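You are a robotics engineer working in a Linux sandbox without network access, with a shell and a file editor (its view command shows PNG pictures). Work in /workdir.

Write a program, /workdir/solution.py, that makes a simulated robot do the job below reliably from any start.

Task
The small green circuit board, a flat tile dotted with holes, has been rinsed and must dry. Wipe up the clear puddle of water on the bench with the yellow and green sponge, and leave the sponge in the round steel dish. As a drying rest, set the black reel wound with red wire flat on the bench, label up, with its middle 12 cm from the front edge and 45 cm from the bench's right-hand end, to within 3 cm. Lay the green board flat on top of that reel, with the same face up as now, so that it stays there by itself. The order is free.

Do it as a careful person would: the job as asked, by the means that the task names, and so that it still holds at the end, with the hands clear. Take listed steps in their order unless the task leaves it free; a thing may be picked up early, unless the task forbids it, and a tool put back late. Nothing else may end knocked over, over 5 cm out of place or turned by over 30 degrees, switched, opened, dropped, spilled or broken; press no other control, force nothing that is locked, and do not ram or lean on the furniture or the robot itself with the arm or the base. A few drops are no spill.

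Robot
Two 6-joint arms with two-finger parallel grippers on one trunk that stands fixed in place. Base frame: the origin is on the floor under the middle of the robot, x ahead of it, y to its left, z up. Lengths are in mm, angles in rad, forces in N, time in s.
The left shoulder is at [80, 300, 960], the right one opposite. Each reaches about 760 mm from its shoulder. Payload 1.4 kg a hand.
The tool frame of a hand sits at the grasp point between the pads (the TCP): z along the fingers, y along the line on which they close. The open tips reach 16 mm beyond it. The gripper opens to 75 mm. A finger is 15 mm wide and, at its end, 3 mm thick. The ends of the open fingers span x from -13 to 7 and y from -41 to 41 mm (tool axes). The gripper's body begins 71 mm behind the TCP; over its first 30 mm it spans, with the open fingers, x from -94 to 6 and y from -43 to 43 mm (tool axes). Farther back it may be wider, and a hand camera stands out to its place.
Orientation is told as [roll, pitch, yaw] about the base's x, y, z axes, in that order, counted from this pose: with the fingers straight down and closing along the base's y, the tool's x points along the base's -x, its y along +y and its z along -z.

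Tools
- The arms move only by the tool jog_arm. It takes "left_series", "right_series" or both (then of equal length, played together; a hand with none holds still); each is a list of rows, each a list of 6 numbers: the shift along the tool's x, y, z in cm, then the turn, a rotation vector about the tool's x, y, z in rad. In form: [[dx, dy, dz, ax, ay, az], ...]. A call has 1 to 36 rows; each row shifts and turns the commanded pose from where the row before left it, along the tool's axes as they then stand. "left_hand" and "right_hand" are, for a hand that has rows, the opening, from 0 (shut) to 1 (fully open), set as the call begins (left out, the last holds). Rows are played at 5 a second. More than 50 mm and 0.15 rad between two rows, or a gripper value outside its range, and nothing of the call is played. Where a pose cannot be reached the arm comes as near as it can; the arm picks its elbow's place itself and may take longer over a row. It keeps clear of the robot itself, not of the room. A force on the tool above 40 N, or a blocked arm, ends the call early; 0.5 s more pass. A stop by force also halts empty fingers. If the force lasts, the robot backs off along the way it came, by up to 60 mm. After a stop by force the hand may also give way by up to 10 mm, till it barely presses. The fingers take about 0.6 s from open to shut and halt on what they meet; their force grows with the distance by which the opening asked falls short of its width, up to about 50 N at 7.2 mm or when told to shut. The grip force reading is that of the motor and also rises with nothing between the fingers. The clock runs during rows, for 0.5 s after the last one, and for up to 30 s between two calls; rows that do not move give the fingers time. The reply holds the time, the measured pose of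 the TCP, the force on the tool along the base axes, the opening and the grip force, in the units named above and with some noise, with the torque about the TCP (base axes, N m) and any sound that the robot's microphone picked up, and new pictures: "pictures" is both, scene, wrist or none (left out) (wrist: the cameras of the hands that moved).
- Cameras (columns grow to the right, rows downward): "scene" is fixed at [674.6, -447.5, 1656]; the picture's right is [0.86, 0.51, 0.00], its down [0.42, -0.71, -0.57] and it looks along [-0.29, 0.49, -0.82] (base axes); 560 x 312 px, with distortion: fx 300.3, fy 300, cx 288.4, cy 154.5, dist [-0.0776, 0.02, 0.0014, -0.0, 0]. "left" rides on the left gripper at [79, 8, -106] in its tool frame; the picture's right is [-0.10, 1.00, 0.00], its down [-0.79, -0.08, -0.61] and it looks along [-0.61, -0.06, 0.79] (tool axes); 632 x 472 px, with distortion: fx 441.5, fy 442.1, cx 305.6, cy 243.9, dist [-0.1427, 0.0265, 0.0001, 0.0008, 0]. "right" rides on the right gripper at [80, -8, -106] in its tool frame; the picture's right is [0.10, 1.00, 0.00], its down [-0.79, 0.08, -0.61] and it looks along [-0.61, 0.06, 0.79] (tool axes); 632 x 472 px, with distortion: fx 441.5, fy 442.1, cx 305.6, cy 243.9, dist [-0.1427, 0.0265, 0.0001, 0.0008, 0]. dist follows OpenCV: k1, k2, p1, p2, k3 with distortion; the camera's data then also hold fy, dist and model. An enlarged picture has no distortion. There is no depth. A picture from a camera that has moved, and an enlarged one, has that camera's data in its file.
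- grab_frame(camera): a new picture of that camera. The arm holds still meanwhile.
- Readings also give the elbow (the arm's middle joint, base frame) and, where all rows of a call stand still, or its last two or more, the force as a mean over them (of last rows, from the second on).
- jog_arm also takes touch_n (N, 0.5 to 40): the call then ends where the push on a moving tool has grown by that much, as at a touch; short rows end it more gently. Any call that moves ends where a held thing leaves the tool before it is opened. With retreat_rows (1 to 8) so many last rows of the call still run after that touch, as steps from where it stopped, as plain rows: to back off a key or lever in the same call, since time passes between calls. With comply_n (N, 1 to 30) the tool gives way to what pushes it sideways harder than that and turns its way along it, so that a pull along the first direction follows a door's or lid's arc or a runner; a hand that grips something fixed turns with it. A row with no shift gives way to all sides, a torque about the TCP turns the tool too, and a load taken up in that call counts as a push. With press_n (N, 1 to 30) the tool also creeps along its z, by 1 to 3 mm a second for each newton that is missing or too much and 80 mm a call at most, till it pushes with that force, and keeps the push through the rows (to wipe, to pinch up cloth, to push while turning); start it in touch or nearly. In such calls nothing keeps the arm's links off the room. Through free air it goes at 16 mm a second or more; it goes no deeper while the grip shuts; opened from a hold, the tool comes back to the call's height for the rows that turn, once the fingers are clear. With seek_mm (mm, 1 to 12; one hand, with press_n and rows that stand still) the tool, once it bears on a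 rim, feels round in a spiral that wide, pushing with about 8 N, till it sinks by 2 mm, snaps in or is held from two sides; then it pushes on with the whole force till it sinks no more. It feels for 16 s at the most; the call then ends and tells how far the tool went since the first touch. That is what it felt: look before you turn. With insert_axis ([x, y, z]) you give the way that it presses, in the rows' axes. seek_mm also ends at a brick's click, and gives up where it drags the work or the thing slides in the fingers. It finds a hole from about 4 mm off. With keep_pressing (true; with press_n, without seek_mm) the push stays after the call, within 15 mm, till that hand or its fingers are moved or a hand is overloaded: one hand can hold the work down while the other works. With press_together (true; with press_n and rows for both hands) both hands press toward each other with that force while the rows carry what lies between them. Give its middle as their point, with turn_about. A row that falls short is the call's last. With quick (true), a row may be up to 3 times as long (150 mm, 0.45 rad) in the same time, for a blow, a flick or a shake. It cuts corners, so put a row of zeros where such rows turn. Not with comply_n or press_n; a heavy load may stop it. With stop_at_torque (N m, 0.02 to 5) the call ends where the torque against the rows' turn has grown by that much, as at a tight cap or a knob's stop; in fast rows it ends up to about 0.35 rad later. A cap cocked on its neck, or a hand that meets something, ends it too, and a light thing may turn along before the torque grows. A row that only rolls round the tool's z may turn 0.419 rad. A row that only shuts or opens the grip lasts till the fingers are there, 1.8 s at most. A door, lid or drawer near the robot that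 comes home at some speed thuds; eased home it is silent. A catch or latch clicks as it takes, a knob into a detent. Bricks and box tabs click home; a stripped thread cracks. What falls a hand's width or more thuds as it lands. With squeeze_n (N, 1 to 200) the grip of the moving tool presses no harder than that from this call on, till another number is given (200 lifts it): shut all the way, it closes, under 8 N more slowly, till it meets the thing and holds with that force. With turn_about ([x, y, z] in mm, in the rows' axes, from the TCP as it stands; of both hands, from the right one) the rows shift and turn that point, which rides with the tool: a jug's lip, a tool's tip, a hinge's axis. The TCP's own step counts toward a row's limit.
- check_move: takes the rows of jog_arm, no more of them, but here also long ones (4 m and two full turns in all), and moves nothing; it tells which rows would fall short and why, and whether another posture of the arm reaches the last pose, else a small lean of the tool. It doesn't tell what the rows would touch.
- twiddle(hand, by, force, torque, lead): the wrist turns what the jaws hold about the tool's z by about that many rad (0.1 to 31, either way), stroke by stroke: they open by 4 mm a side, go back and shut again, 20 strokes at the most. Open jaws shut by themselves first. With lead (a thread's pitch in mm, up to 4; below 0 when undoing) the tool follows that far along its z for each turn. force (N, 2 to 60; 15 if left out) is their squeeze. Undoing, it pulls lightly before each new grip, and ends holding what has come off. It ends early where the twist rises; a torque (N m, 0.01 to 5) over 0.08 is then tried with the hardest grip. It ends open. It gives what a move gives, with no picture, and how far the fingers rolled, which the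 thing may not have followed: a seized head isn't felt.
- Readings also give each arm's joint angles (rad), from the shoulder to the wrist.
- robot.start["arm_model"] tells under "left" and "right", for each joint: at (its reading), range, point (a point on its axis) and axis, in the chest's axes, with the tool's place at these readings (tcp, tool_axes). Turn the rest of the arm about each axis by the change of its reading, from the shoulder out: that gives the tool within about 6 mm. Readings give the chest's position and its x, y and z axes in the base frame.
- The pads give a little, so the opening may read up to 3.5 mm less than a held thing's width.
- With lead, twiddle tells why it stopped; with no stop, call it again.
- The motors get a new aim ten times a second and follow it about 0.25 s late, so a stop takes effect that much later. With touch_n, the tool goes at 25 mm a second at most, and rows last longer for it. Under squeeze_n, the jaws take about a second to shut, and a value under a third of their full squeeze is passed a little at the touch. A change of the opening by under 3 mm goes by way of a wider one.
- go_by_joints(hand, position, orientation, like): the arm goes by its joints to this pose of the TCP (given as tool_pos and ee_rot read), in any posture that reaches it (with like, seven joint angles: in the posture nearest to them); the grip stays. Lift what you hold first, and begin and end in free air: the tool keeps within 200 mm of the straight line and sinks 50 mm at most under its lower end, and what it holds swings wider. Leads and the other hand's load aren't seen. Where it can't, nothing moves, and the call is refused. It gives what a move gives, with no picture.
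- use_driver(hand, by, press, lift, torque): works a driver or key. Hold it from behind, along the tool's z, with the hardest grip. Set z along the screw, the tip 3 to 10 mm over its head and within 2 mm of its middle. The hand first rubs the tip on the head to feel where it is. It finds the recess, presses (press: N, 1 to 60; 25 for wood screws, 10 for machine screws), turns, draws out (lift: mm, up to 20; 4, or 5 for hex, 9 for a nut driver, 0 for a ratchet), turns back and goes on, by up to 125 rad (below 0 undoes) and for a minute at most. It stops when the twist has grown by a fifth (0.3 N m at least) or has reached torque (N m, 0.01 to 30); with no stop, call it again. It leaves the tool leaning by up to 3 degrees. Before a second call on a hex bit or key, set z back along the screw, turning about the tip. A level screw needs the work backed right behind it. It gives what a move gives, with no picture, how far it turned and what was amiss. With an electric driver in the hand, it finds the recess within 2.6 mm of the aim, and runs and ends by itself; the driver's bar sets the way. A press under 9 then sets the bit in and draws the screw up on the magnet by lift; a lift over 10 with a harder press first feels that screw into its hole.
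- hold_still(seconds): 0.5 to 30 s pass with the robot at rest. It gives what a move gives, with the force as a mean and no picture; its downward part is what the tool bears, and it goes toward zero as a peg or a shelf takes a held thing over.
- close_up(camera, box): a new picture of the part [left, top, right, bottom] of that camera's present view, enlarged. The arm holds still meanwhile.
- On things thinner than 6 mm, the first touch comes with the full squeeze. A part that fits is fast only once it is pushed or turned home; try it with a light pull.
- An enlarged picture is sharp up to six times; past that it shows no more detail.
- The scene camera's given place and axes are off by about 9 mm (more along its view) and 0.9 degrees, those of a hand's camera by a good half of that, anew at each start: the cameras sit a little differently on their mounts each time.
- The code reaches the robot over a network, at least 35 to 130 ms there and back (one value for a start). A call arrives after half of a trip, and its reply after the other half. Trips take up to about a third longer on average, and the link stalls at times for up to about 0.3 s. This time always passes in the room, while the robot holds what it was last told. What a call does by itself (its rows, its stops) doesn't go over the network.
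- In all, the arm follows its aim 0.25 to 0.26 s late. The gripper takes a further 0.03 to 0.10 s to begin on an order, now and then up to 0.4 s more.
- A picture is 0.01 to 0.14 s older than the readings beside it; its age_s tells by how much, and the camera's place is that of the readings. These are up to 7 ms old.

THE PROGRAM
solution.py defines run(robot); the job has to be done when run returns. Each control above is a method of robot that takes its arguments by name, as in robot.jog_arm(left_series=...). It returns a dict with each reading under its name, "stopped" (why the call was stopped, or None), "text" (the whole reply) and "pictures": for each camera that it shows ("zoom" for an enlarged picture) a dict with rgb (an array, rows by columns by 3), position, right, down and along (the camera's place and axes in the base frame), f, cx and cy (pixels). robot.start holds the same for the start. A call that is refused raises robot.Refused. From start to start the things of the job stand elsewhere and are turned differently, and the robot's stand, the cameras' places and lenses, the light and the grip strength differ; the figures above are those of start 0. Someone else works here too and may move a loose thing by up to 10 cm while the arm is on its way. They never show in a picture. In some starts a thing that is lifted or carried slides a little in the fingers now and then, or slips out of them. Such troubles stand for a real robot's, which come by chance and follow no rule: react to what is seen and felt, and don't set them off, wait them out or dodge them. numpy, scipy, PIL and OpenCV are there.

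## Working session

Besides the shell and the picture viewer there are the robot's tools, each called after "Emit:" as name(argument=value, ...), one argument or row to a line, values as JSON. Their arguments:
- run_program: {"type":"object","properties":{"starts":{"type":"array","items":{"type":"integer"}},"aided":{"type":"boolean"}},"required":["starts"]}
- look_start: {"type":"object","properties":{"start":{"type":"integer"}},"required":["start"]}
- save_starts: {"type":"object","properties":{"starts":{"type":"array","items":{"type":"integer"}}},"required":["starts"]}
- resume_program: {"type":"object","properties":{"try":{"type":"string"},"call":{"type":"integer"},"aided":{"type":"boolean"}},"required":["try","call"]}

Start 0 reads:
clock: 0.0
left_tool_pos: [397.7, 300.1, 885.6]
left_ee_rot: [-0.005, -0.003, -0.002]
left_force: [0.1, -0.7, -0.7]
left_torque: [0.0, 0.0, 0.01]
left_gripper_width: 75.1
left_grip_force: 0.0
left_joint angles: [-0.002, 0.466, 0.0, 1.625, 1.047, 1.566, -0.005]
left_elbow: [199.0, 299.9, 1196.1]
right_tool_pos: [306.8, -298.3, 884.5]
right_ee_rot: [0.005, -0.005, 0.01]
right_force: [0.5, 0.7, 0.5]
right_torque: [0.02, -0.04, 0.01]
right_gripper_width: 75.1
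right_grip_force: 0.1
right_joint angles: [0.005, 0.138, 0.0, 2.065, 0.932, 1.566, -0.005]
right_elbow: [116.0, -300.1, 1221.0]
chest position: [0.1, -0.1, 960.1]
chest axes: [[1.0, 0.0, 0.0], [0.0, 1.0, 0.0], [0.0, 0.0, 1.0]]
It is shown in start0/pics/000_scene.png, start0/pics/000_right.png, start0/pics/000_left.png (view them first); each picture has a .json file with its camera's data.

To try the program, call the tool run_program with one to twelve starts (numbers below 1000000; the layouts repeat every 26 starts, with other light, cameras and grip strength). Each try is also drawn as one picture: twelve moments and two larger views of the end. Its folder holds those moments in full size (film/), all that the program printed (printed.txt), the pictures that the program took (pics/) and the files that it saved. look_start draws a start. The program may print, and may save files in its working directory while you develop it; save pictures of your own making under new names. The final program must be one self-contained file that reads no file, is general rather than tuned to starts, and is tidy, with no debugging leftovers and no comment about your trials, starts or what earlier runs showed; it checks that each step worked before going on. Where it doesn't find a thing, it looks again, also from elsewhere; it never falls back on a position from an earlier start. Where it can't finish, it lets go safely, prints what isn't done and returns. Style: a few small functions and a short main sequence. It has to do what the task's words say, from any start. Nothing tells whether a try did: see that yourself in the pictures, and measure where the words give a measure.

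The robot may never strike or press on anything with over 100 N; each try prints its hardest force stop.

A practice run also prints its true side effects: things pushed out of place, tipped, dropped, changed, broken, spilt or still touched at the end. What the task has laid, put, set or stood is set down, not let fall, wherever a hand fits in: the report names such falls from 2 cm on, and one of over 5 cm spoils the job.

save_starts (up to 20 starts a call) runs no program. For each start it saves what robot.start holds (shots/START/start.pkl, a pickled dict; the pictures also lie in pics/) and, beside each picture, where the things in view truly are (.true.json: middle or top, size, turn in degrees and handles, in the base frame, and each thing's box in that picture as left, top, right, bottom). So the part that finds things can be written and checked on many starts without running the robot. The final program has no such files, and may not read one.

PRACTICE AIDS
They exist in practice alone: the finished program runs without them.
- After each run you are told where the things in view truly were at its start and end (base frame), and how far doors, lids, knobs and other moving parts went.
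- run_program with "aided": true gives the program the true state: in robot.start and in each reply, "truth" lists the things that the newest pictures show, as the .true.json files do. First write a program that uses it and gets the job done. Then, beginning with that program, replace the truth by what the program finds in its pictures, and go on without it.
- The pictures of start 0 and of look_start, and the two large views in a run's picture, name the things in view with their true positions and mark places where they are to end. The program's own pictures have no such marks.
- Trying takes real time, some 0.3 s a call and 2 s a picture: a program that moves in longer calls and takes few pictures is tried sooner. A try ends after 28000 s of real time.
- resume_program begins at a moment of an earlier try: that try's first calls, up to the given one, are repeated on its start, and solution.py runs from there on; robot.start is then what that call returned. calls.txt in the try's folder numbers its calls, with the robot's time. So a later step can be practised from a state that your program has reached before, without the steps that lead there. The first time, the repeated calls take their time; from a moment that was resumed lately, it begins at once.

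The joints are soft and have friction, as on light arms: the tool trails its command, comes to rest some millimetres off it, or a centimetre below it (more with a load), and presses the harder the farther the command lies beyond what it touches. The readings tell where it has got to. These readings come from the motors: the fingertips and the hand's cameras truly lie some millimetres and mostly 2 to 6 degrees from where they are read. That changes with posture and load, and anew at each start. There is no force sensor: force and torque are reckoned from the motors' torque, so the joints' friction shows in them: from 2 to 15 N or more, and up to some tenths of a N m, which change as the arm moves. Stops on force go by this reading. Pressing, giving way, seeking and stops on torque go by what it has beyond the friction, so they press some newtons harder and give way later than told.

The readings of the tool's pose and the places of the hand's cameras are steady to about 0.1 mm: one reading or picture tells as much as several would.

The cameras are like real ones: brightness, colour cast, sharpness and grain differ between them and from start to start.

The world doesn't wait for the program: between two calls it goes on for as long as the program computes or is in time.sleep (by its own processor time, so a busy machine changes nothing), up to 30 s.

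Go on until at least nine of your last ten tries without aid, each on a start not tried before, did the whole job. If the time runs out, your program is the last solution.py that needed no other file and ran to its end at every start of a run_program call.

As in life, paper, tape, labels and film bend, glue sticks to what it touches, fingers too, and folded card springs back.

```bash
cd /workdir; ls -laR . | head -50; for f in start0/pics/*.json; do echo $f; cat $f; echo; done; nproc; free -g; python3 -c "import cv2, scipy, numpy; print(cv2.__version__, scipy.__version__, numpy.__version__)"; pip list 2>/dev/null
```

```text
.:
total 16
drwxr-xr-x  4 agent agent 4096 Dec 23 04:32 .
drwxr-xr-x 22 root  root  4096 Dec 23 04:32 ..
drwxr-xr-x  2 agent agent 4096 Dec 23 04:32 pics
drwxr-xr-x  3 agent agent 4096 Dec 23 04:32 start0

./pics:
total 8
drwxr-xr-x 2 agent agent 4096 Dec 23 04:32 .
drwxr-xr-x 4 agent agent 4096 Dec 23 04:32 ..

./start0:
total 12
drwxr-xr-x 3 agent agent 4096 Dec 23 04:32 .
drwxr-xr-x 4 agent agent 4096 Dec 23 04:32 ..
drwxr-xr-x 2 agent agent 4096 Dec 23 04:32 pics

./start0/pics:
total 1008
drwxr-xr-x 2 agent agent   4096 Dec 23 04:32 .
drwxr-xr-x 3 agent agent   4096 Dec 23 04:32 ..
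-rw-r--r-- 1 agent agent    275 Jan  1  1970 000_left.json
-rw-r--r-- 1 agent agent 415380 Jan  1  1970 000_left.png
-rw-r--r-- 1 agent agent    273 Jan  1  1970 000_right.json
-rw-r--r-- 1 agent agent 326671 Jan  1  1970 000_right.png
-rw-r--r-- 1 agent agent    269 Jan  1  1970 000_scene.json
-rw-r--r-- 1 agent agent 263562 Jan  1  1970 000_scene.png
start0/pics/000_left.json
{"position": [318.8, 308.7, 992.3], "right": [0.1002, 0.9949, -0.0063], "down": [0.7858, -0.0753, 0.6138], "along": [0.6102, -0.0666, -0.7894], "f": 441.5, "cx": 305.6, "cy": 243.9, "fy": 442.1, "dist": [-0.1427, 0.0265, 0.0001, 0.0008, 0], "model": "radial", "age_s": 0.044}
start0/pics/000_right.json
{"position": [226.5, -307.8, 989.2], "right": [-0.1071, 0.9942, 0.0045], "down": [0.784, 0.0817, 0.6154], "along": [0.6115, 0.0694, -0.7882], "f": 441.5, "cx": 305.6, "cy": 243.9, "fy": 442.1, "dist": [-0.1427, 0.0265, 0.0001, 0.0008, 0], "model": "radial", "age_s": 0.024}
start0/pics/000_scene.json
{"position": [674.6, -447.5, 1656.0], "right": [0.8613, 0.5082, 0.0], "down": [0.4186, -0.7095, -0.567], "along": [-0.2881, 0.4883, -0.8237], "f": 300.3, "cx": 288.4, "cy": 154.5, "fy": 300.0, "dist": [-0.0776, 0.02, 0.0014, -0.0, 0], "model": "radial", "age_s": 0.025}
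2
               total        used        free      shared  buff/cache   available
Mem:               3           0           3           0           0           3
Swap:              0           0           0
4.12.0 1.16.1 2.3.5
```

View /workdir/start0/pics/000_scene.png

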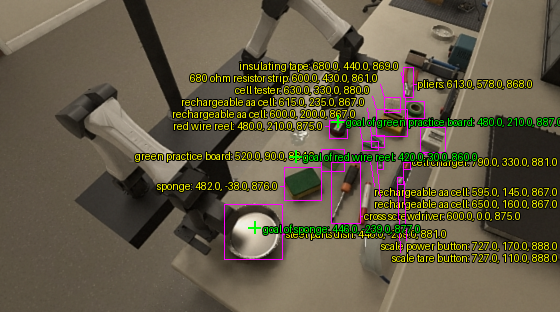

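View /workdir/start0/pics/000_right.png

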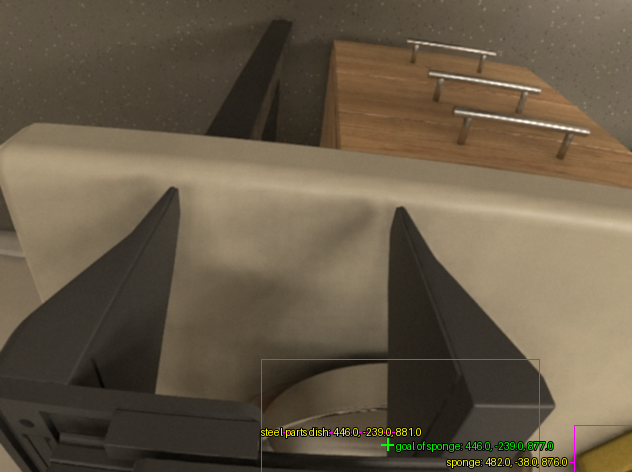

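View /workdir/start0/pics/000_left.png

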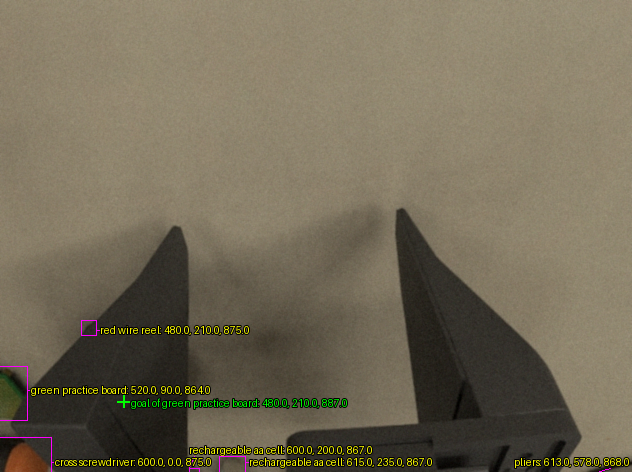

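Emit:
save_starts(
  starts=[0,1,2,3,4,5,6,7,8,9,10,11,12,13,14,15,16,17,18,19],
)

```text
shots/0: start.pkl, pics/000_scene.true.json, pics/000_right.true.json, pics/000_left.true.json
shots/1: start.pkl, pics/000_scene.true.json, pics/000_right.true.json, pics/000_left.true.json
shots/2: start.pkl, pics/000_scene.true.json, pics/000_right.true.json, pics/000_left.true.json
shots/3: start.pkl, pics/000_scene.true.json, pics/000_right.true.json, pics/000_left.true.json
shots/4: start.pkl, pics/000_scene.true.json, pics/000_right.true.json, pics/000_left.true.json
shots/5: start.pkl, pics/000_scene.true.json, pics/000_right.true.json, pics/000_left.true.json
shots/6: start.pkl, pics/000_scene.true.json, pics/000_right.true.json, pics/000_left.true.json
shots/7: start.pkl, pics/000_scene.true.json, pics/000_right.true.json, pics/000_left.true.json
shots/8: start.pkl, pics/000_scene.true.json, pics/000_right.true.json, pics/000_left.true.json
shots/9: start.pkl, pics/000_scene.true.json, pics/000_right.true.json, pics/000_left.true.json
shots/10: start.pkl, pics/000_scene.true.json, pics/000_right.true.json, pics/000_left.true.json
shots/11: start.pkl, pics/000_scene.true.json, pics/000_right.true.json, pics/000_left.true.json
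shots/12: start.pkl, pics/000_scene.true.json, pics/000_right.true.json, pics/000_left.true.json
shots/13: start.pkl, pics/000_scene.true.json, pics/000_right.true.json, pics/000_left.true.json
shots/14: start.pkl, pics/000_scene.true.json, pics/000_right.true.json, pics/000_left.true.json
shots/15: start.pkl, pics/000_scene.true.json, pics/000_right.true.json, pics/000_left.true.json
shots/16: start.pkl, pics/000_scene.true.json, pics/000_right.true.json, pics/000_left.true.json
shots/17: start.pkl, pics/000_scene.true.json, pics/000_right.true.json, pics/000_left.true.json
shots/18: start.pkl, pics/000_scene.true.json, pics/000_right.true.json, pics/000_left.true.json
shots/19: start.pkl, pics/000_scene.true.json, pics/000_right.true.json, pics/000_left.true.json
```

Emit:
save_starts(
  starts=[20,21,22,23,24,25,26,27,28,29,30,31,32,33,34,35,36,37,38,39],
)

```text
shots/20: start.pkl, pics/000_scene.true.json, pics/000_right.true.json, pics/000_left.true.json
shots/21: start.pkl, pics/000_scene.true.json, pics/000_right.true.json, pics/000_left.true.json
shots/22: start.pkl, pics/000_scene.true.json, pics/000_right.true.json, pics/000_left.true.json
shots/23: start.pkl, pics/000_scene.true.json, pics/000_right.true.json, pics/000_left.true.json
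shots/24: start.pkl, pics/000_scene.true.json, pics/000_right.true.json, pics/000_left.true.json
shots/25: start.pkl, pics/000_scene.true.json, pics/000_right.true.json, pics/000_left.true.json
shots/26: start.pkl, pics/000_scene.true.json, pics/000_right.true.json, pics/000_left.true.json
shots/27: start.pkl, pics/000_scene.true.json, pics/000_right.true.json, pics/000_left.true.json
shots/28: start.pkl, pics/000_scene.true.json, pics/000_right.true.json, pics/000_left.true.json
shots/29: start.pkl, pics/000_scene.true.json, pics/000_right.true.json, pics/000_left.true.json
shots/30: start.pkl, pics/000_scene.true.json, pics/000_right.true.json, pics/000_left.true.json
shots/31: start.pkl, pics/000_scene.true.json, pics/000_right.true.json, pics/000_left.true.json
shots/32: start.pkl, pics/000_scene.true.json, pics/000_right.true.json, pics/000_left.true.json
shots/33: start.pkl, pics/000_scene.true.json, pics/000_right.true.json, pics/000_left.true.json
shots/34: start.pkl, pics/000_scene.true.json, pics/000_right.true.json, pics/000_left.true.json
shots/35: start.pkl, pics/000_scene.true.json, pics/000_right.true.json, pics/000_left.true.json
shots/36: start.pkl, pics/000_scene.true.json, pics/000_right.true.json, pics/000_left.true.json
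shots/37: start.pkl, pics/000_scene.true.json, pics/000_right.true.json, pics/000_left.true.json
shots/38: start.pkl, pics/000_scene.true.json, pics/000_right.true.json, pics/000_left.true.json
shots/39: start.pkl, pics/000_scene.true.json, pics/000_right.true.json, pics/000_left.true.json
```

```bash
cd /workdir; ls -R shots/0; cat shots/0/pics/000_scene.true.json; echo; python3 -c "
import pickle
d=pickle.load(open('shots/0/start.pkl','rb'))
for k,v in d.items():
    if k=='pictures':
        for c,p in v.items(): print(c,{a:(b if a!='rgb' else b.shape) for a,b in p.items()})
    else: print(k,repr(v))
"
```

```text
shots/0:
pics
start.pkl

shots/0/pics:
000_left.json
000_left.png
000_left.true.json
000_right.json
000_right.png
000_right.true.json
000_scene.json
000_scene.png
000_scene.true.json
{"time_s": 0.0, "things": [{"name": "sponge", "centre": [482.0, -38.0, 876.0], "corners": [[532.0, -17.0, 863.0], [482.0, 16.0, 863.0], [432.0, -59.0, 889.0], [482.0, -92.0, 863.0]], "top_z": 892.0, "box": [284, 167, 321, 200]}, {"name": "steel parts dish", "centre": [446.0, -239.0, 881.0], "size": [150.0, 146.0, 42.0], "yaw": 70.0, "tilt": 0, "foot_top_z": [860.0, 902.0], "box": [224, 204, 282, 259]}, {"name": "red wire reel", "centre": [480.0, 210.0, 875.0], "size": [56.0, 56.0, 29.0], "yaw": -90.0, "tilt": 0, "foot_top_z": [860.0, 889.0], "box": [329, 120, 347, 138]}, {"name": "green practice board", "centre": [520.0, 90.0, 864.0], "size": [70.0, 50.0, 9.0], "yaw": -90.0, "tilt": 0, "foot_top_z": [860.0, 869.0], "box": [321, 149, 344, 171]}, {"name": "rechargeable aa cell", "centre": [600.0, 200.0, 867.0], "size": [50.0, 14.0, 14.0], "yaw": 8.0, "tilt": 0, "foot_top_z": [860.0, 874.0], "box": [362, 141, 378, 150]}, {"name": "rechargeable aa cell", "centre": [615.0, 235.0,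 867.0], "size": [50.0, 14.0, 14.0], "yaw": -18.0, "tilt": 0, "foot_top_z": [860.0, 874.0], "box": [371, 135, 384, 147]}, {"name": "cell tester", "centre": [630.0, 330.0, 880.0], "size": [80.0, 80.0, 40.0], "yaw": -90.0, "tilt": 0, "foot_top_z": [860.0, 900.0], "box": [376, 109, 407, 136]}, {"name": "680 ohm resistor strip", "centre": [600.0, 430.0, 861.0], "size": [64.0, 52.0, 3.0], "yaw": -73.0, "tilt": 0, "foot_top_z": [860.0, 863.0], "box": [384, 97, 400, 112]}, {"name": "rechargeable aa cell", "centre": [595.0, 145.0, 867.0], "size": [50.0, 14.0, 14.0], "yaw": 40.0, "tilt": 0, "foot_top_z": [860.0, 874.0], "box": [353, 154, 370, 161]}, {"name": "rechargeable aa cell", "centre": [650.0, 160.0, 867.0], "size": [50.0, 14.0, 14.0], "yaw": -65.0, "tilt": 0, "foot_top_z": [860.0, 874.0], "box": [377, 154, 383, 169]}, {"name": "insulating tape", "centre": [680.0, 440.0, 869.0], "size": [62.0, 62.0, 19.0], "yaw": -90.0, "tilt": 0, "foot_top_z": [860.0, 879.0], "box": [405, 101, 424, 118]}, {"name": "cross screwdriver", "centre": [600.0, 0.0, 875.0], "size": [204.0, 34.0, 31.0], "yaw": -85.0, "tilt": 0, "foot_top_z": [860.0, 891.0], "handles": [[595.0, 56.0, 875.0]], "box": [331, 162, 360, 223]}, {"name": "scale power button", "centre": [727.0, 170.0, 888.0], "handles": [[727.0, 170.0, 889.0]], "moves": "slides", "axis": [0.0, 0.0, -1.0], "now": -0.0, "shut_open": [0.0, 2.0], "box": [403, 162, 410, 169]}, {"name": "pliers", "centre": [613.0, 578.0, 868.0], "size": [173.0, 40.0, 16.0], "yaw": -80.0, "tilt": 1, "foot_top_z": [858.0, 877.0], "handles": [[613.0, 619.0, 867.0]], "box": [403, 67, 413, 97]}, {"name": "scale tare button", "centre": [727.0, 110.0, 888.0], "handles": [[727.0, 110.0, 889.0]], "moves": "slides", "axis": [0.0, 0.0, -1.0], "now": -0.0, "shut_open": [0.0,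 2.0], "box": [397, 177, 403, 184]}, {"name": "cell charger", "centre": [790.0, 330.0, 881.0], "size": [70.0, 100.0, 42.0], "yaw": -90.0, "tilt": 0, "foot_top_z": [860.0, 902.0], "box": [420, 127, 445, 152]}]}
stopped None
text 'clock: 0.0\nleft_tool_pos: [397.7, 300.1, 885.6]\nleft_ee_rot: [-0.005, -0.003, -0.002]\nleft_force: [0.1, -0.7, -0.7]\nleft_torque: [0.0, 0.0, 0.01]\nleft_gripper_width: 75.1\nleft_grip_force: 0.0\nleft_joint angles: [-0.002, 0.466, 0.0, 1.625, 1.047, 1.566, -0.005]\nleft_elbow: [199.0, 299.9, 1196.1]\nright_tool_pos: [306.8, -298.3, 884.5]\nright_ee_rot: [0.005, -0.005, 0.01]\nright_force: [0.5, 0.7, 0.5]\nright_torque: [0.02, -0.04, 0.01]\nright_gripper_width: 75.1\nright_grip_force: 0.1\nright_joint angles: [0.005, 0.138, 0.0, 2.065, 0.932, 1.566, -0.005]\nright_elbow: [116.0, -300.1, 1221.0]\nchest position: [0.1, -0.1, 960.1]\nchest axes: [[1.0, 0.0, 0.0], [0.0, 1.0, 0.0], [0.0, 0.0, 1.0]]'
clock 0.0
left_tool_pos [397.7, 300.1, 885.6]
left_ee_rot [-0.005, -0.003, -0.002]
left_force [0.1, -0.7, -0.7]
left_torque [0.0, 0.0, 0.01]
left_gripper_width 75.1
left_grip_force 0.0
left_joint angles [-0.002, 0.466, 0.0, 1.625, 1.047, 1.566, -0.005]
left_elbow [199.0, 299.9, 1196.1]
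right_tool_pos [306.8, -298.3, 884.5]
right_ee_rot [0.005, -0.005, 0.01]
right_force [0.5, 0.7, 0.5]
right_torque [0.02, -0.04, 0.01]
right_gripper_width 75.1
right_grip_force 0.1
right_joint angles [0.005, 0.138, 0.0, 2.065, 0.932, 1.566, -0.005]
right_elbow [116.0, -300.1, 1221.0]
chest position [0.1, -0.1, 960.1]
chest axes [[1.0, 0.0, 0.0], [0.0, 1.0, 0.0], [0.0, 0.0, 1.0]]
scene {'position': array([ 674.6, -447.5, 1656. ]), 'right': array([0.8613, 0.5082, 0.    ]), 'down': array([ 0.4186, -0.7095, -0.567 ]), 'along': array([-0.2881,  0.4883, -0.8237]), 'f': 300.3, 'cx': 288.4, 'cy': 154.5, 'fy': 300.0, 'dist': array([-0.0776,  0.02  ,  0.0014, -0.    ,  0.    ]), 'model': 'radial', 'age_s': 0.025, 'rgb': (312, 560, 3)}
right {'position': array([ 226.5, -307.8,  989.2]), 'right': array([-0.1071,  0.9942,  0.0045]), 'down': array([0.784 , 0.0817, 0.6154]), 'along': array([ 0.6115,  0.0694, -0.7882]), 'f': 441.5, 'cx': 305.6, 'cy': 243.9, 'fy': 442.1, 'dist': array([-1.427e-01,  2.650e-02,  1.000e-04,  8.000e-04,  0.000e+00]), 'model': 'radial', 'age_s': 0.024, 'rgb': (472, 632, 3)}
left {'position': array([318.8, 308.7, 992.3]), 'right': array([ 0.1002,  0.9949, -0.0063]), 'down': array([ 0.7858, -0.0753,  0.6138]), 'along': array([ 0.6102, -0.0666, -0.7894]), 'f': 441.5, 'cx': 305.6, 'cy': 243.9, 'fy': 442.1, 'dist': array([-1.427e-01,  2.650e-02,  1.000e-04,  8.000e-04,  0.000e+00]), 'model': 'radial', 'age_s': 0.044, 'rgb': (472, 632, 3)}
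arm_model {'left': {'at': [-0.00227, 0.466, 0.0, 1.6256, 1.04685, 1.56504, -0.00436], 'range': [[-2.58309, 3.01942], [-1.53589, 2.05949], [0.0, 0.0], [0.03491, 3.05433], [-1.53589, 1.53589], [0.03491, 3.10669], [-2.05949, 2.05949]], 'point': [[60.0, 300.0, -40.9], [80.0, 300.0, 0.0], [80.0, 300.0, 0.0], [198.6, 300.3, 235.9], [441.0, 300.8, 166.0], [480.7, 300.9, 92.1], [441.3, 300.7, 56.7]], 'axis': [[0.0, 0.0, -1.0], [-0.0022, 1.0, 0.0], [0.0, 0.0, 0.0], [-0.0022, 1.0, 0.0], [-0.0022, 1.0, 0.0], [1.0, 0.0022, 0.0031], [-0.0031, 0.0058, 1.0]], 'slides': [False, False, False, False, False, False, False], 'tcp': [397.7, 300.0, -74.4], 'tool_axes': [[-1.0, 0.0022, -0.0031], [0.0022, 1.0, -0.0058], [0.0031, -0.0058, -1.0]]}, 'right': {'at': [0.00454, 0.13858, 0.0, 2.06507, 0.93235, 1.56504, -0.00541], 'range': [[-2.58309, 3.01942], [-1.53589, 2.05949], [0.0, 0.0], [0.03491, 3.05433], [-1.53589, 1.53589], [0.03491, 3.10669], [-2.05949, 2.05949]], 'point': [[60.0, -300.0, -40.9], [80.0, -299.9, 0.0], [80.0, -299.9, 0.0], [116.5, -299.7, 261.5], [349.5, -298.6, 165.0], [389.4, -298.5, 91.2], [350.1, -298.5, 55.7]], 'axis': [[0.0, 0.0, 1.0], [-0.0046, 1.0, 0.0], [0.0, 0.0, 0.0], [-0.0046, 1.0, 0.0], [-0.0046, 1.0, 0.0], [-1.0, -0.0046, -0.0057], [0.0057, 0.0057, -1.0]], 'slides': [False, False, False, False, False, False, False], 'tcp': [306.9, -298.2, -75.6], 'tool_axes': [[-0.9999, -0.01, -0.0057], [-0.0101, 0.9999, 0.0057], [0.0057, 0.0057, -1.0]]}}
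```

```bash
cd /workdir; mkdir -p v; cat > mont.py <<'E'
import sys, cv2, numpy as np
def mont(files, cols, scale, out, crop=None, labels=None):
    ims=[]
    for i,f in enumerate(files):
        im=cv2.imread(f) if isinstance(f,str) else f
        if crop: im=im[crop[1]:crop[3],crop[0]:crop[2]]
        im=cv2.resize(im,None,fx=scale,fy=scale,interpolation=cv2.INTER_CUBIC if scale>1 else cv2.INTER_AREA)
        cv2.putText(im,str(labels[i]) if labels is not None else (f[-30:] if isinstance(f,str) else str(i)),(4,16),0,0.5,(0,255,255),1)
        ims.append(im)
    h=max(i.shape[0] for i in ims); w=max(i.shape[1] for i in ims)
    rows=(len(ims)+cols-1)//cols
    M=np.zeros((rows*h,cols*w,3),np.uint8)
    for k,im in enumerate(ims):
        M[k//cols*h:k//cols*h+im.shape[0],k%cols*w:k%cols*w+im.shape[1]]=im
    cv2.imwrite(out,M)
E
python3 -c "
from mont import *
mont(['shots/0/pics/000_scene.png'],1,3,'v/a.png')
mont([f'shots/{i}/pics/000_scene.png' for i in range(1,13)],3,1.1,'v/b.png',labels=range(1,13))
mont([f'shots/{i}/pics/000_scene.png' for i in range(13,28)],3,1.1,'v/c.png',labels=range(13,28))
"
python3 - <<'E'
import json,pickle
for s in range(40):
    t=json.load(open(f'/workdir/shots/{s}/pics/000_scene.true.json'))['things']
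    d=pickle.load(open(f'/workdir/shots/{s}/start.pkl','rb'))
    o=[]
    for n in ['sponge','steel parts dish','red wire reel','green practice board']:
        x=[a for a in t if a['name']==n]
        o.append((n[:5],[int(v) for v in x[0]['centre']],x[0].get('yaw'),x[0].get('tilt'),x[0].get('size')) if x else None)
    print(s,o)
for s in range(40):
    d=pickle.load(open(f'/workdir/shots/{s}/start.pkl','rb'))
    print(s,d['left_tool_pos'],d['right_tool_pos'],d['chest position'],d['pictures']['scene']['position'],d['pictures']['scene']['along'],d['pictures']['scene']['f'],d['pictures']['left']['f'])
E
```

```text
0 [('spong', [482, -38, 876], None, None, None), ('steel', [446, -239, 881], 70.0, 0, [150.0, 146.0, 42.0]), ('red w', [480, 210, 875], -90.0, 0, [56.0, 56.0, 29.0]), ('green', [520, 90, 864], -90.0, 0, [70.0, 50.0, 9.0])]
1 [('spong', [495, -25, 876], None, None, None), ('steel', [581, -211, 881], -88.0, 0, [150.0, 146.0, 42.0]), ('red w', [530, 210, 875], -90.0, 0, [56.0, 56.0, 29.0]), ('green', [570, 90, 864], -90.0, 0, [70.0, 50.0, 9.0])]
2 [('spong', [609, -47, 876], None, None, None), ('steel', [460, -112, 881], -5.0, 0, [150.0, 146.0, 42.0]), ('red w', [580, 260, 875], -90.0, 0, [56.0, 56.0, 29.0]), ('green', [620, 140, 864], -90.0, 0, [70.0, 50.0, 9.0])]
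3 [('spong', [476, 1, 876], None, None, None), ('steel', [480, -194, 881], -140.0, 0, [150.0, 146.0, 42.0]), ('red w', [530, 260, 875], -90.0, 0, [56.0, 56.0, 29.0]), ('green', [570, 140, 864], -90.0, 0, [70.0, 50.0, 9.0])]
4 [('spong', [462, 3, 876], None, None, None), ('steel', [508, -225, 881], 86.0, 0, [150.0, 146.0, 42.0]), ('red w', [530, 210, 875], -90.0, 0, [56.0, 56.0, 29.0]), ('green', [570, 90, 864], -90.0, 0, [70.0, 50.0, 9.0])]
5 [('spong', [444, -23, 876], None, None, None), ('steel', [377, -190, 881], -67.0, 0, [150.0, 146.0, 42.0]), ('red w', [480, 210, 875], -90.0, 0, [56.0, 56.0, 29.0]), ('green', [520, 90, 864], -90.0, 0, [70.0, 50.0, 9.0])]
6 [('spong', [373, -33, 876], None, None, None), ('steel', [432, -254, 881], 136.0, 0, [150.0, 146.0, 42.0]), ('red w', [480, 210, 875], -90.0, 0, [56.0, 56.0, 29.0]), ('green', [520, 90, 864], -90.0, 0, [70.0, 50.0, 9.0])]
7 [('spong', [509, -53, 876], None, None, None), ('steel', [416, -234, 881], 130.0, 0, [150.0, 146.0, 42.0]), ('red w', [480, 210, 875], -90.0, 0, [56.0, 56.0, 29.0]), ('green', [520, 90, 864], -90.0, 0, [70.0, 50.0, 9.0])]
8 [('spong', [510, -30, 876], None, None, None), ('steel', [540, -239, 881], -109.0, 0, [150.0, 146.0, 42.0]), ('red w', [530, 210, 875], -90.0, 0, [56.0, 56.0, 29.0]), ('green', [570, 90, 864], -90.0, 0, [70.0, 50.0, 9.0])]
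9 [('spong', [437, -12, 876], None, None, None), ('steel', [448, -247, 881], 42.0, 0, [150.0, 146.0, 42.0]), ('red w', [480, 210, 875], -90.0, 0, [56.0, 56.0, 29.0]), ('green', [520, 90, 864], -90.0, 0, [70.0, 50.0, 9.0])]
10 [('spong', [398, -81, 876], None, None, None), ('steel', [468, -251, 881], 140.0, 0, [150.0, 146.0, 42.0]), ('red w', [480, 210, 875], -90.0, 0, [56.0, 56.0, 29.0]), ('green', [520, 90, 864], -90.0, 0, [70.0, 50.0, 9.0])]
11 [('spong', [478, -78, 876], None, None, None), ('steel', [486, -291, 881], -138.0, 0, [150.0, 146.0, 42.0]), ('red w', [530, 160, 875], -90.0, 0, [56.0, 56.0, 29.0]), ('green', [570, 40, 864], -90.0, 0, [70.0, 50.0, 9.0])]
12 [('spong', [518, -84, 876], None, None, None), ('steel', [406, -290, 881], -84.0, 0, [150.0, 146.0, 42.0]), ('red w', [530, 160, 875], -90.0, 0, [56.0, 56.0, 29.0]), ('green', [570, 40, 864], -90.0, 0, [70.0, 50.0, 9.0])]
13 [('spong', [553, -37, 876], None, None, None), ('steel', [487, -239, 881], 87.0, 0, [150.0, 146.0, 42.0]), ('red w', [530, 210, 875], -90.0, 0, [56.0, 56.0, 29.0]), ('green', [570, 90, 864], -90.0, 0, [70.0, 50.0, 9.0])]
14 [('spong', [560, -70, 876], None, None, None), ('steel', [460, -247, 881], -47.0, 0, [150.0, 146.0, 42.0]), ('red w', [530, 210, 875], -90.0, 0, [56.0, 56.0, 29.0]), ('green', [570, 90, 864], -90.0, 0, [70.0, 50.0, 9.0])]
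15 [('spong', [466, -5, 876], None, None, None), ('steel', [444, -181, 881], 94.0, 0, [150.0, 146.0, 42.0]), ('red w', [530, 260, 875], -90.0, 0, [56.0, 56.0, 29.0]), ('green', [570, 140, 864], -90.0, 0, [70.0, 50.0, 9.0])]
16 [('spong', [467, 19, 876], None, None, None), ('steel', [474, -187, 881], -150.0, 0, [150.0, 146.0, 42.0]), ('red w', [530, 210, 875], -90.0, 0, [56.0, 56.0, 29.0]), ('green', [570, 90, 864], -90.0, 0, [70.0, 50.0, 9.0])]
17 [('spong', [489, -23, 876], None, None, None), ('steel', [390, -176, 881], 70.0, 0, [150.0, 146.0, 42.0]), ('red w', [480, 210, 875], -90.0, 0, [56.0, 56.0, 29.0]), ('green', [520, 90, 864], -90.0, 0, [70.0, 50.0, 9.0])]
18 [('spong', [529, -85, 876], None, None, None), ('steel', [517, -248, 881], 70.0, 0, [150.0, 146.0, 42.0]), ('red w', [530, 160, 875], -90.0, 0, [56.0, 56.0, 29.0]), ('green', [570, 40, 864], -90.0, 0, [70.0, 50.0, 9.0])]
19 [('spong', [511, -51, 876], None, None, None), ('steel', [445, -221, 881], 86.0, 0, [150.0, 146.0, 42.0]), ('red w', [530, 210, 875], -90.0, 0, [56.0, 56.0, 29.0]), ('green', [570, 90, 864], -90.0, 0, [70.0, 50.0, 9.0])]
20 [('spong', [476, -59, 876], None, None, None), ('steel', [514, -257, 881], -65.0, 0, [150.0, 146.0, 42.0]), ('red w', [530, 210, 875], -90.0, 0, [56.0, 56.0, 29.0]), ('green', [570, 90, 864], -90.0, 0, [70.0, 50.0, 9.0])]
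21 [('spong', [409, -49, 876], None, None, None), ('steel', [484, -234, 881], 167.0, 0, [150.0, 146.0, 42.0]), ('red w', [480, 210, 875], -90.0, 0, [56.0, 56.0, 29.0]), ('green', [520, 90, 864], -90.0, 0, [70.0, 50.0, 9.0])]
22 [('spong', [516, 33, 876], None, None, None), ('steel', [515, -171, 881], -125.0, 0, [150.0, 146.0, 42.0]), ('red w', [580, 260, 875], -90.0, 0, [56.0, 56.0, 29.0]), ('green', [620, 140, 864], -90.0, 0, [70.0, 50.0, 9.0])]
23 [('spong', [613, -124, 876], None, None, None), ('steel', [423, -196, 881], -97.0, 0, [150.0, 146.0, 42.0]), ('red w', [530, 260, 875], -90.0, 0, [56.0, 56.0, 29.0]), ('green', [570, 140, 864], -90.0, 0, [70.0, 50.0, 9.0])]
24 [('spong', [612, -117, 876], None, None, None), ('steel', [418, -127, 881], -84.0, 0, [150.0, 146.0, 42.0]), ('red w', [530, 260, 875], -90.0, 0, [56.0, 56.0, 29.0]), ('green', [570, 140, 864], -90.0, 0, [70.0, 50.0, 9.0])]
25 [('spong', [465, 8, 876], None, None, None), ('steel', [500, -174, 881], -26.0, 0, [150.0, 146.0, 42.0]), ('red w', [530, 260, 875], -90.0, 0, [56.0, 56.0, 29.0]), ('green', [570, 140, 864], -90.0, 0, [70.0, 50.0, 9.0])]
26 [('spong', [482, -38, 876], None, None, None), ('steel', [446, -239, 881], 70.0, 0, [150.0, 146.0, 42.0]), ('red w', [480, 210, 875], -90.0, 0, [56.0, 56.0, 29.0]), ('green', [520, 90, 864], -90.0, 0, [70.0, 50.0, 9.0])]
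27 [('spong', [495, -25, 876], None, None, None), ('steel', [581, -211, 881], -88.0, 0, [150.0, 146.0, 42.0]), ('red w', [530, 210, 875], -90.0, 0, [56.0, 56.0, 29.0]), ('green', [570, 90, 864], -90.0, 0, [70.0, 50.0, 9.0])]
28 [('spong', [609, -47, 876], None, None, None), ('steel', [460, -112, 881], -5.0, 0, [150.0, 146.0, 42.0]), ('red w', [580, 260, 875], -90.0, 0, [56.0, 56.0, 29.0]), ('green', [620, 140, 864], -90.0, 0, [70.0, 50.0, 9.0])]
29 [('spong', [476, 1, 876], None, None, None), ('steel', [480, -194, 881], -140.0, 0, [150.0, 146.0, 42.0]), ('red w', [530, 260, 875], -90.0, 0, [56.0, 56.0, 29.0]), ('green', [570, 140, 864], -90.0, 0, [70.0, 50.0, 9.0])]
30 [('spong', [462, 3, 876], None, None, None), ('steel', [508, -225, 881], 86.0, 0, [150.0, 146.0, 42.0]), ('red w', [530, 210, 875], -90.0, 0, [56.0, 56.0, 29.0]), ('green', [570, 90, 864], -90.0, 0, [70.0, 50.0, 9.0])]
31 [('spong', [444, -23, 876], None, None, None), ('steel', [377, -190, 881], -67.0, 0, [150.0, 146.0, 42.0]), ('red w', [480, 210, 875], -90.0, 0, [56.0, 56.0, 29.0]), ('green', [520, 90, 864], -90.0, 0, [70.0, 50.0, 9.0])]
32 [('spong', [373, -33, 876], None, None, None), ('steel', [432, -254, 881], 136.0, 0, [150.0, 146.0, 42.0]), ('red w', [480, 210, 875], -90.0, 0, [56.0, 56.0, 29.0]), ('green', [520, 90, 864], -90.0, 0, [70.0, 50.0, 9.0])]
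33 [('spong', [509, -53, 876], None, None, None), ('steel', [416, -234, 881], 130.0, 0, [150.0, 146.0, 42.0]), ('red w', [480, 210, 875], -90.0, 0, [56.0, 56.0, 29.0]), ('green', [520, 90, 864], -90.0, 0, [70.0, 50.0, 9.0])]
34 [('spong', [510, -30, 876], None, None, None), ('steel', [540, -239, 881], -109.0, 0, [150.0, 146.0, 42.0]), ('red w', [530, 210, 875], -90.0, 0, [56.0, 56.0, 29.0]), ('green', [570, 90, 864], -90.0, 0, [70.0, 50.0, 9.0])]
35 [('spong', [437, -12, 876], None, None, None), ('steel', [448, -247, 881], 42.0, 0, [150.0, 146.0, 42.0]), ('red w', [480, 210, 875], -90.0, 0, [56.0, 56.0, 29.0]), ('green', [520, 90, 864], -90.0, 0, [70.0, 50.0, 9.0])]
36 [('spong', [398, -81, 876], None, None, None), ('steel', [468, -251, 881], 140.0, 0, [150.0, 146.0, 42.0]), ('red w', [480, 210, 875], -90.0, 0, [56.0, 56.0, 29.0]), ('green', [520, 90, 864], -90.0, 0, [70.0, 50.0, 9.0])]
37 [('spong', [478, -78, 876], None, None, None), ('steel', [486, -291, 881], -138.0, 0, [150.0, 146.0, 42.0]), ('red w', [530, 160, 875], -90.0, 0, [56.0, 56.0, 29.0]), ('green', [570, 40, 864], -90.0, 0, [70.0, 50.0, 9.0])]
38 [('spong', [518, -84, 876], None, None, None), ('steel', [406, -290, 881], -84.0, 0, [150.0, 146.0, 42.0]), ('red w', [530, 160, 875], -90.0, 0, [56.0, 56.0, 29.0]), ('green', [570, 40, 864], -90.0, 0, [70.0, 50.0, 9.0])]
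39 [('spong', [553, -37, 876], None, None, None), ('steel', [487, -239, 881], 87.0, 0, [150.0, 146.0, 42.0]), ('red w', [530, 210, 875], -90.0, 0, [56.0, 56.0, 29.0]), ('green', [570, 90, 864], -90.0, 0, [70.0, 50.0, 9.0])]
0 [397.7, 300.1, 885.6] [306.8, -298.3, 884.5] [0.1, -0.1, 960.1] [ 674.6 -447.5 1656. ] [-0.2881  0.4883 -0.8237] 300.3 441.5
1 [398.0, 300.5, 886.1] [399.8, -302.8, 885.8] [0.0, -0.1, 960.0] [ 826.  -922.3 1643.1] [-0.3284  0.7481 -0.5766] 400.5 441.5
2 [396.6, 302.4, 886.7] [397.6, -302.8, 885.6] [-0.1, 0.2, 960.1] [ 644.7  522.8 1562.3] [-0.2683 -0.5925 -0.7596] 331.3 441.5
3 [398.4, 302.0, 884.5] [308.3, -299.9, 885.0] [0.1, 0.1, 960.2] [ 529.8 -586.5 1574.5] [-0.1427  0.6716 -0.7271] 307.3 441.5
4 [399.3, 300.3, 886.6] [397.3, -299.7, 885.4] [-0.1, 0.1, 960.0] [ 739.1  508.  1562.6] [-0.3923 -0.5985 -0.6985] 372.1 441.5
5 [396.7, 302.3, 886.0] [497.8, -303.0, 884.0] [0.1, 0.2, 960.0] [ -89.8 -504.  1495. ] [ 0.5743  0.6058 -0.5506] 400.5 441.5
6 [396.5, 300.1, 886.6] [304.9, -302.5, 884.6] [0.1, 0.1, 960.0] [ 726.1 -569.2 1542.3] [-0.383   0.5919 -0.7092] 311.2 441.5
7 [397.3, 298.4, 884.7] [498.3, -298.3, 885.4] [-0.0, 0.1, 960.1] [ 661.9  548.8 1527. ] [-0.3775 -0.6549 -0.6546] 383.2 441.5
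8 [398.6, 300.6, 884.3] [398.5, -299.6, 884.4] [0.2, -0.1, 960.0] [ 666.3  494.2 1649.5] [-0.2939 -0.5731 -0.7649] 380.6 441.5
9 [399.0, 298.8, 885.7] [303.2, -300.2, 884.4] [0.1, 0.0, 960.1] [ 689.6 -480.5 1647.5] [-0.3026  0.5025 -0.8099] 298.7 441.5
10 [396.9, 299.7, 885.3] [306.9, -302.7, 884.7] [-0.1, -0.2, 959.9] [ 711.7 -615.4 1526.1] [-0.3702  0.624  -0.6882] 311.6 441.5
11 [398.9, 299.2, 884.8] [304.8, -302.7, 884.4] [-0.1, 0.1, 960.1] [ 742.9  412.6 1657.8] [-0.3803 -0.5235 -0.7624] 379.2 441.5
12 [393.2, 298.2, 890.8] [498.0, -299.1, 886.8] [0.0, -0.0, 960.1] [ 108.1  381.4 1668.3] [ 0.3414 -0.553  -0.76  ] 400.5 441.5
13 [396.3, 300.6, 885.9] [306.6, -300.0, 884.6] [0.1, -0.2, 960.0] [ 699.8 -442.1 1640.8] [-0.273   0.5042 -0.8193] 303.7 441.5
14 [394.9, 300.3, 889.3] [306.4, -300.8, 884.4] [0.0, 0.1, 959.8] [ 749.9  494.6 1559.1] [-0.4156 -0.5894 -0.6927] 360.2 441.5
15 [396.7, 298.0, 885.1] [306.0, -298.7, 884.2] [0.1, 0.1, 960.1] [ 620.1 -589.6 1479.6] [-0.26    0.7278 -0.6346] 334.5 441.5
16 [398.1, 300.9, 885.0] [305.4, -300.1, 884.1] [0.0, -0.0, 960.0] [ 634.9  490.2 1613.3] [-0.2975 -0.5776 -0.7602] 367.0 441.5
17 [396.9, 297.6, 885.7] [307.4, -299.9, 884.8] [-0.0, 0.0, 960.1] [ 593.8 -584.5 1461.2] [-0.2664  0.7261 -0.6339] 332.9 441.5
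18 [398.8, 299.8, 886.3] [398.0, -299.3, 885.0] [-0.0, 0.0, 960.1] [ 752.4 -520.2 1606.5] [-0.3304  0.5382 -0.7754] 307.6 441.5
19 [396.7, 300.5, 886.4] [306.5, -300.2, 884.5] [-0.1, 0.0, 960.0] [ 705.1  610.3 1413.8] [-0.4088 -0.7268 -0.552 ] 379.7 441.5
20 [398.8, 298.1, 886.3] [397.1, -303.2, 885.5] [-0.0, -0.1, 960.0] [ 756.6  365.5 1685. ] [-0.3899 -0.4489 -0.804 ] 364.2 441.5
21 [398.3, 300.3, 885.9] [308.6, -300.7, 884.7] [-0.0, 0.2, 960.1] [ 868.4 -994.6 2161.9] [-0.3033  0.5893 -0.7488] 400.5 441.5
22 [398.0, 301.6, 886.4] [397.4, -299.8, 884.9] [-0.0, 0.0, 960.0] [ 793.8 -571.2 1436.8] [-0.4076  0.6863 -0.6024] 331.2 441.5
23 [397.8, 302.9, 885.4] [307.2, -300.4, 884.6] [-0.1, -0.0, 960.0] [ 745.8 -838.1 1723.6] [-0.2634  0.7224 -0.6394] 400.5 441.5
24 [396.9, 299.9, 886.2] [398.4, -300.9, 885.7] [-0.0, 0.1, 960.0] [ 728.5 -318.7 1653.4] [-0.383   0.384  -0.8401] 316.3 441.5
25 [399.1, 298.4, 885.9] [398.5, -297.5, 884.6] [0.1, 0.0, 960.0] [ 894.1 -610.  1864.8] [-0.403   0.4984 -0.7676] 400.5 441.5
26 [397.4, 299.7, 885.8] [306.6, -302.5, 884.8] [0.1, -0.0, 960.1] [ 267.2 -689.6 1514.2] [ 0.1251  0.7733 -0.6216] 351.1 441.5
27 [397.8, 302.4, 886.2] [400.0, -302.8, 885.7] [-0.0, 0.2, 960.1] [ 760.7  334.6 1705.8] [-0.3747 -0.4046 -0.8342] 395.7 441.5
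28 [396.5, 302.2, 886.3] [397.7, -297.5, 885.3] [-0.0, 0.2, 959.9] [ 769.2  559.8 1447.4] [-0.4211 -0.6512 -0.6313] 347.4 441.5
29 [399.0, 300.6, 885.6] [308.5, -300.3, 885.4] [-0.1, -0.2, 960.0] [ 833.3 -280.1 1649.2] [-0.4743  0.3226 -0.8191] 326.6 441.5
30 [398.9, 299.4, 886.8] [397.6, -302.3, 885.6] [-0.1, -0.0, 960.1] [ 750.5  301.5 1694.8] [-0.4041 -0.3776 -0.8332] 364.8 441.5
31 [396.5, 300.6, 886.0] [498.0, -301.0, 885.3] [0.1, -0.0, 960.2] [  380.8 -1101.   2126.8] [-0.045   0.6897 -0.7227] 400.5 441.5
32 [396.5, 300.0, 886.7] [304.8, -302.6, 884.7] [-0.1, 0.1, 959.9] [ 670.1 -644.5 1495.4] [-0.3409  0.6727 -0.6567] 315.4 441.5
33 [397.0, 299.5, 884.4] [498.0, -298.4, 885.1] [0.1, 0.0, 960.0] [ 297.6 -615.6 1594. ] [ 0.0413  0.6984 -0.7145] 340.5 441.5
34 [398.7, 300.8, 884.2] [398.9, -301.0, 885.1] [-0.2, 0.1, 959.9] [ 624.7  706.6 1955.2] [-0.1841 -0.5859 -0.7892] 400.5 441.5
35 [398.7, 300.0, 886.3] [302.8, -302.1, 884.7] [-0.0, 0.1, 960.2] [ 768.7 -497.1 1582.6] [-0.3876  0.5379 -0.7486] 303.3 441.5
36 [396.9, 299.8, 885.6] [306.9, -299.6, 884.5] [-0.0, 0.1, 960.0] [ 892.4 -540.9 1968.2] [-0.387   0.4095 -0.8262] 400.5 441.5
37 [398.6, 300.3, 884.8] [303.9, -300.4, 883.6] [0.3, -0.2, 960.1] [ 728.3 -630.  1557.9] [-0.3168  0.6174 -0.72  ] 308.0 441.5
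38 [394.2, 300.9, 891.7] [497.8, -298.9, 886.4] [-0.2, 0.1, 959.9] [ 796.6  867.3 1628. ] [-0.3744 -0.7519 -0.5427] 400.5 441.5
39 [396.5, 299.8, 885.8] [306.8, -300.2, 884.7] [-0.0, -0.1, 960.0] [ 754.9  424.4 1608.8] [-0.4227 -0.5104 -0.7489] 356.9 441.5
```

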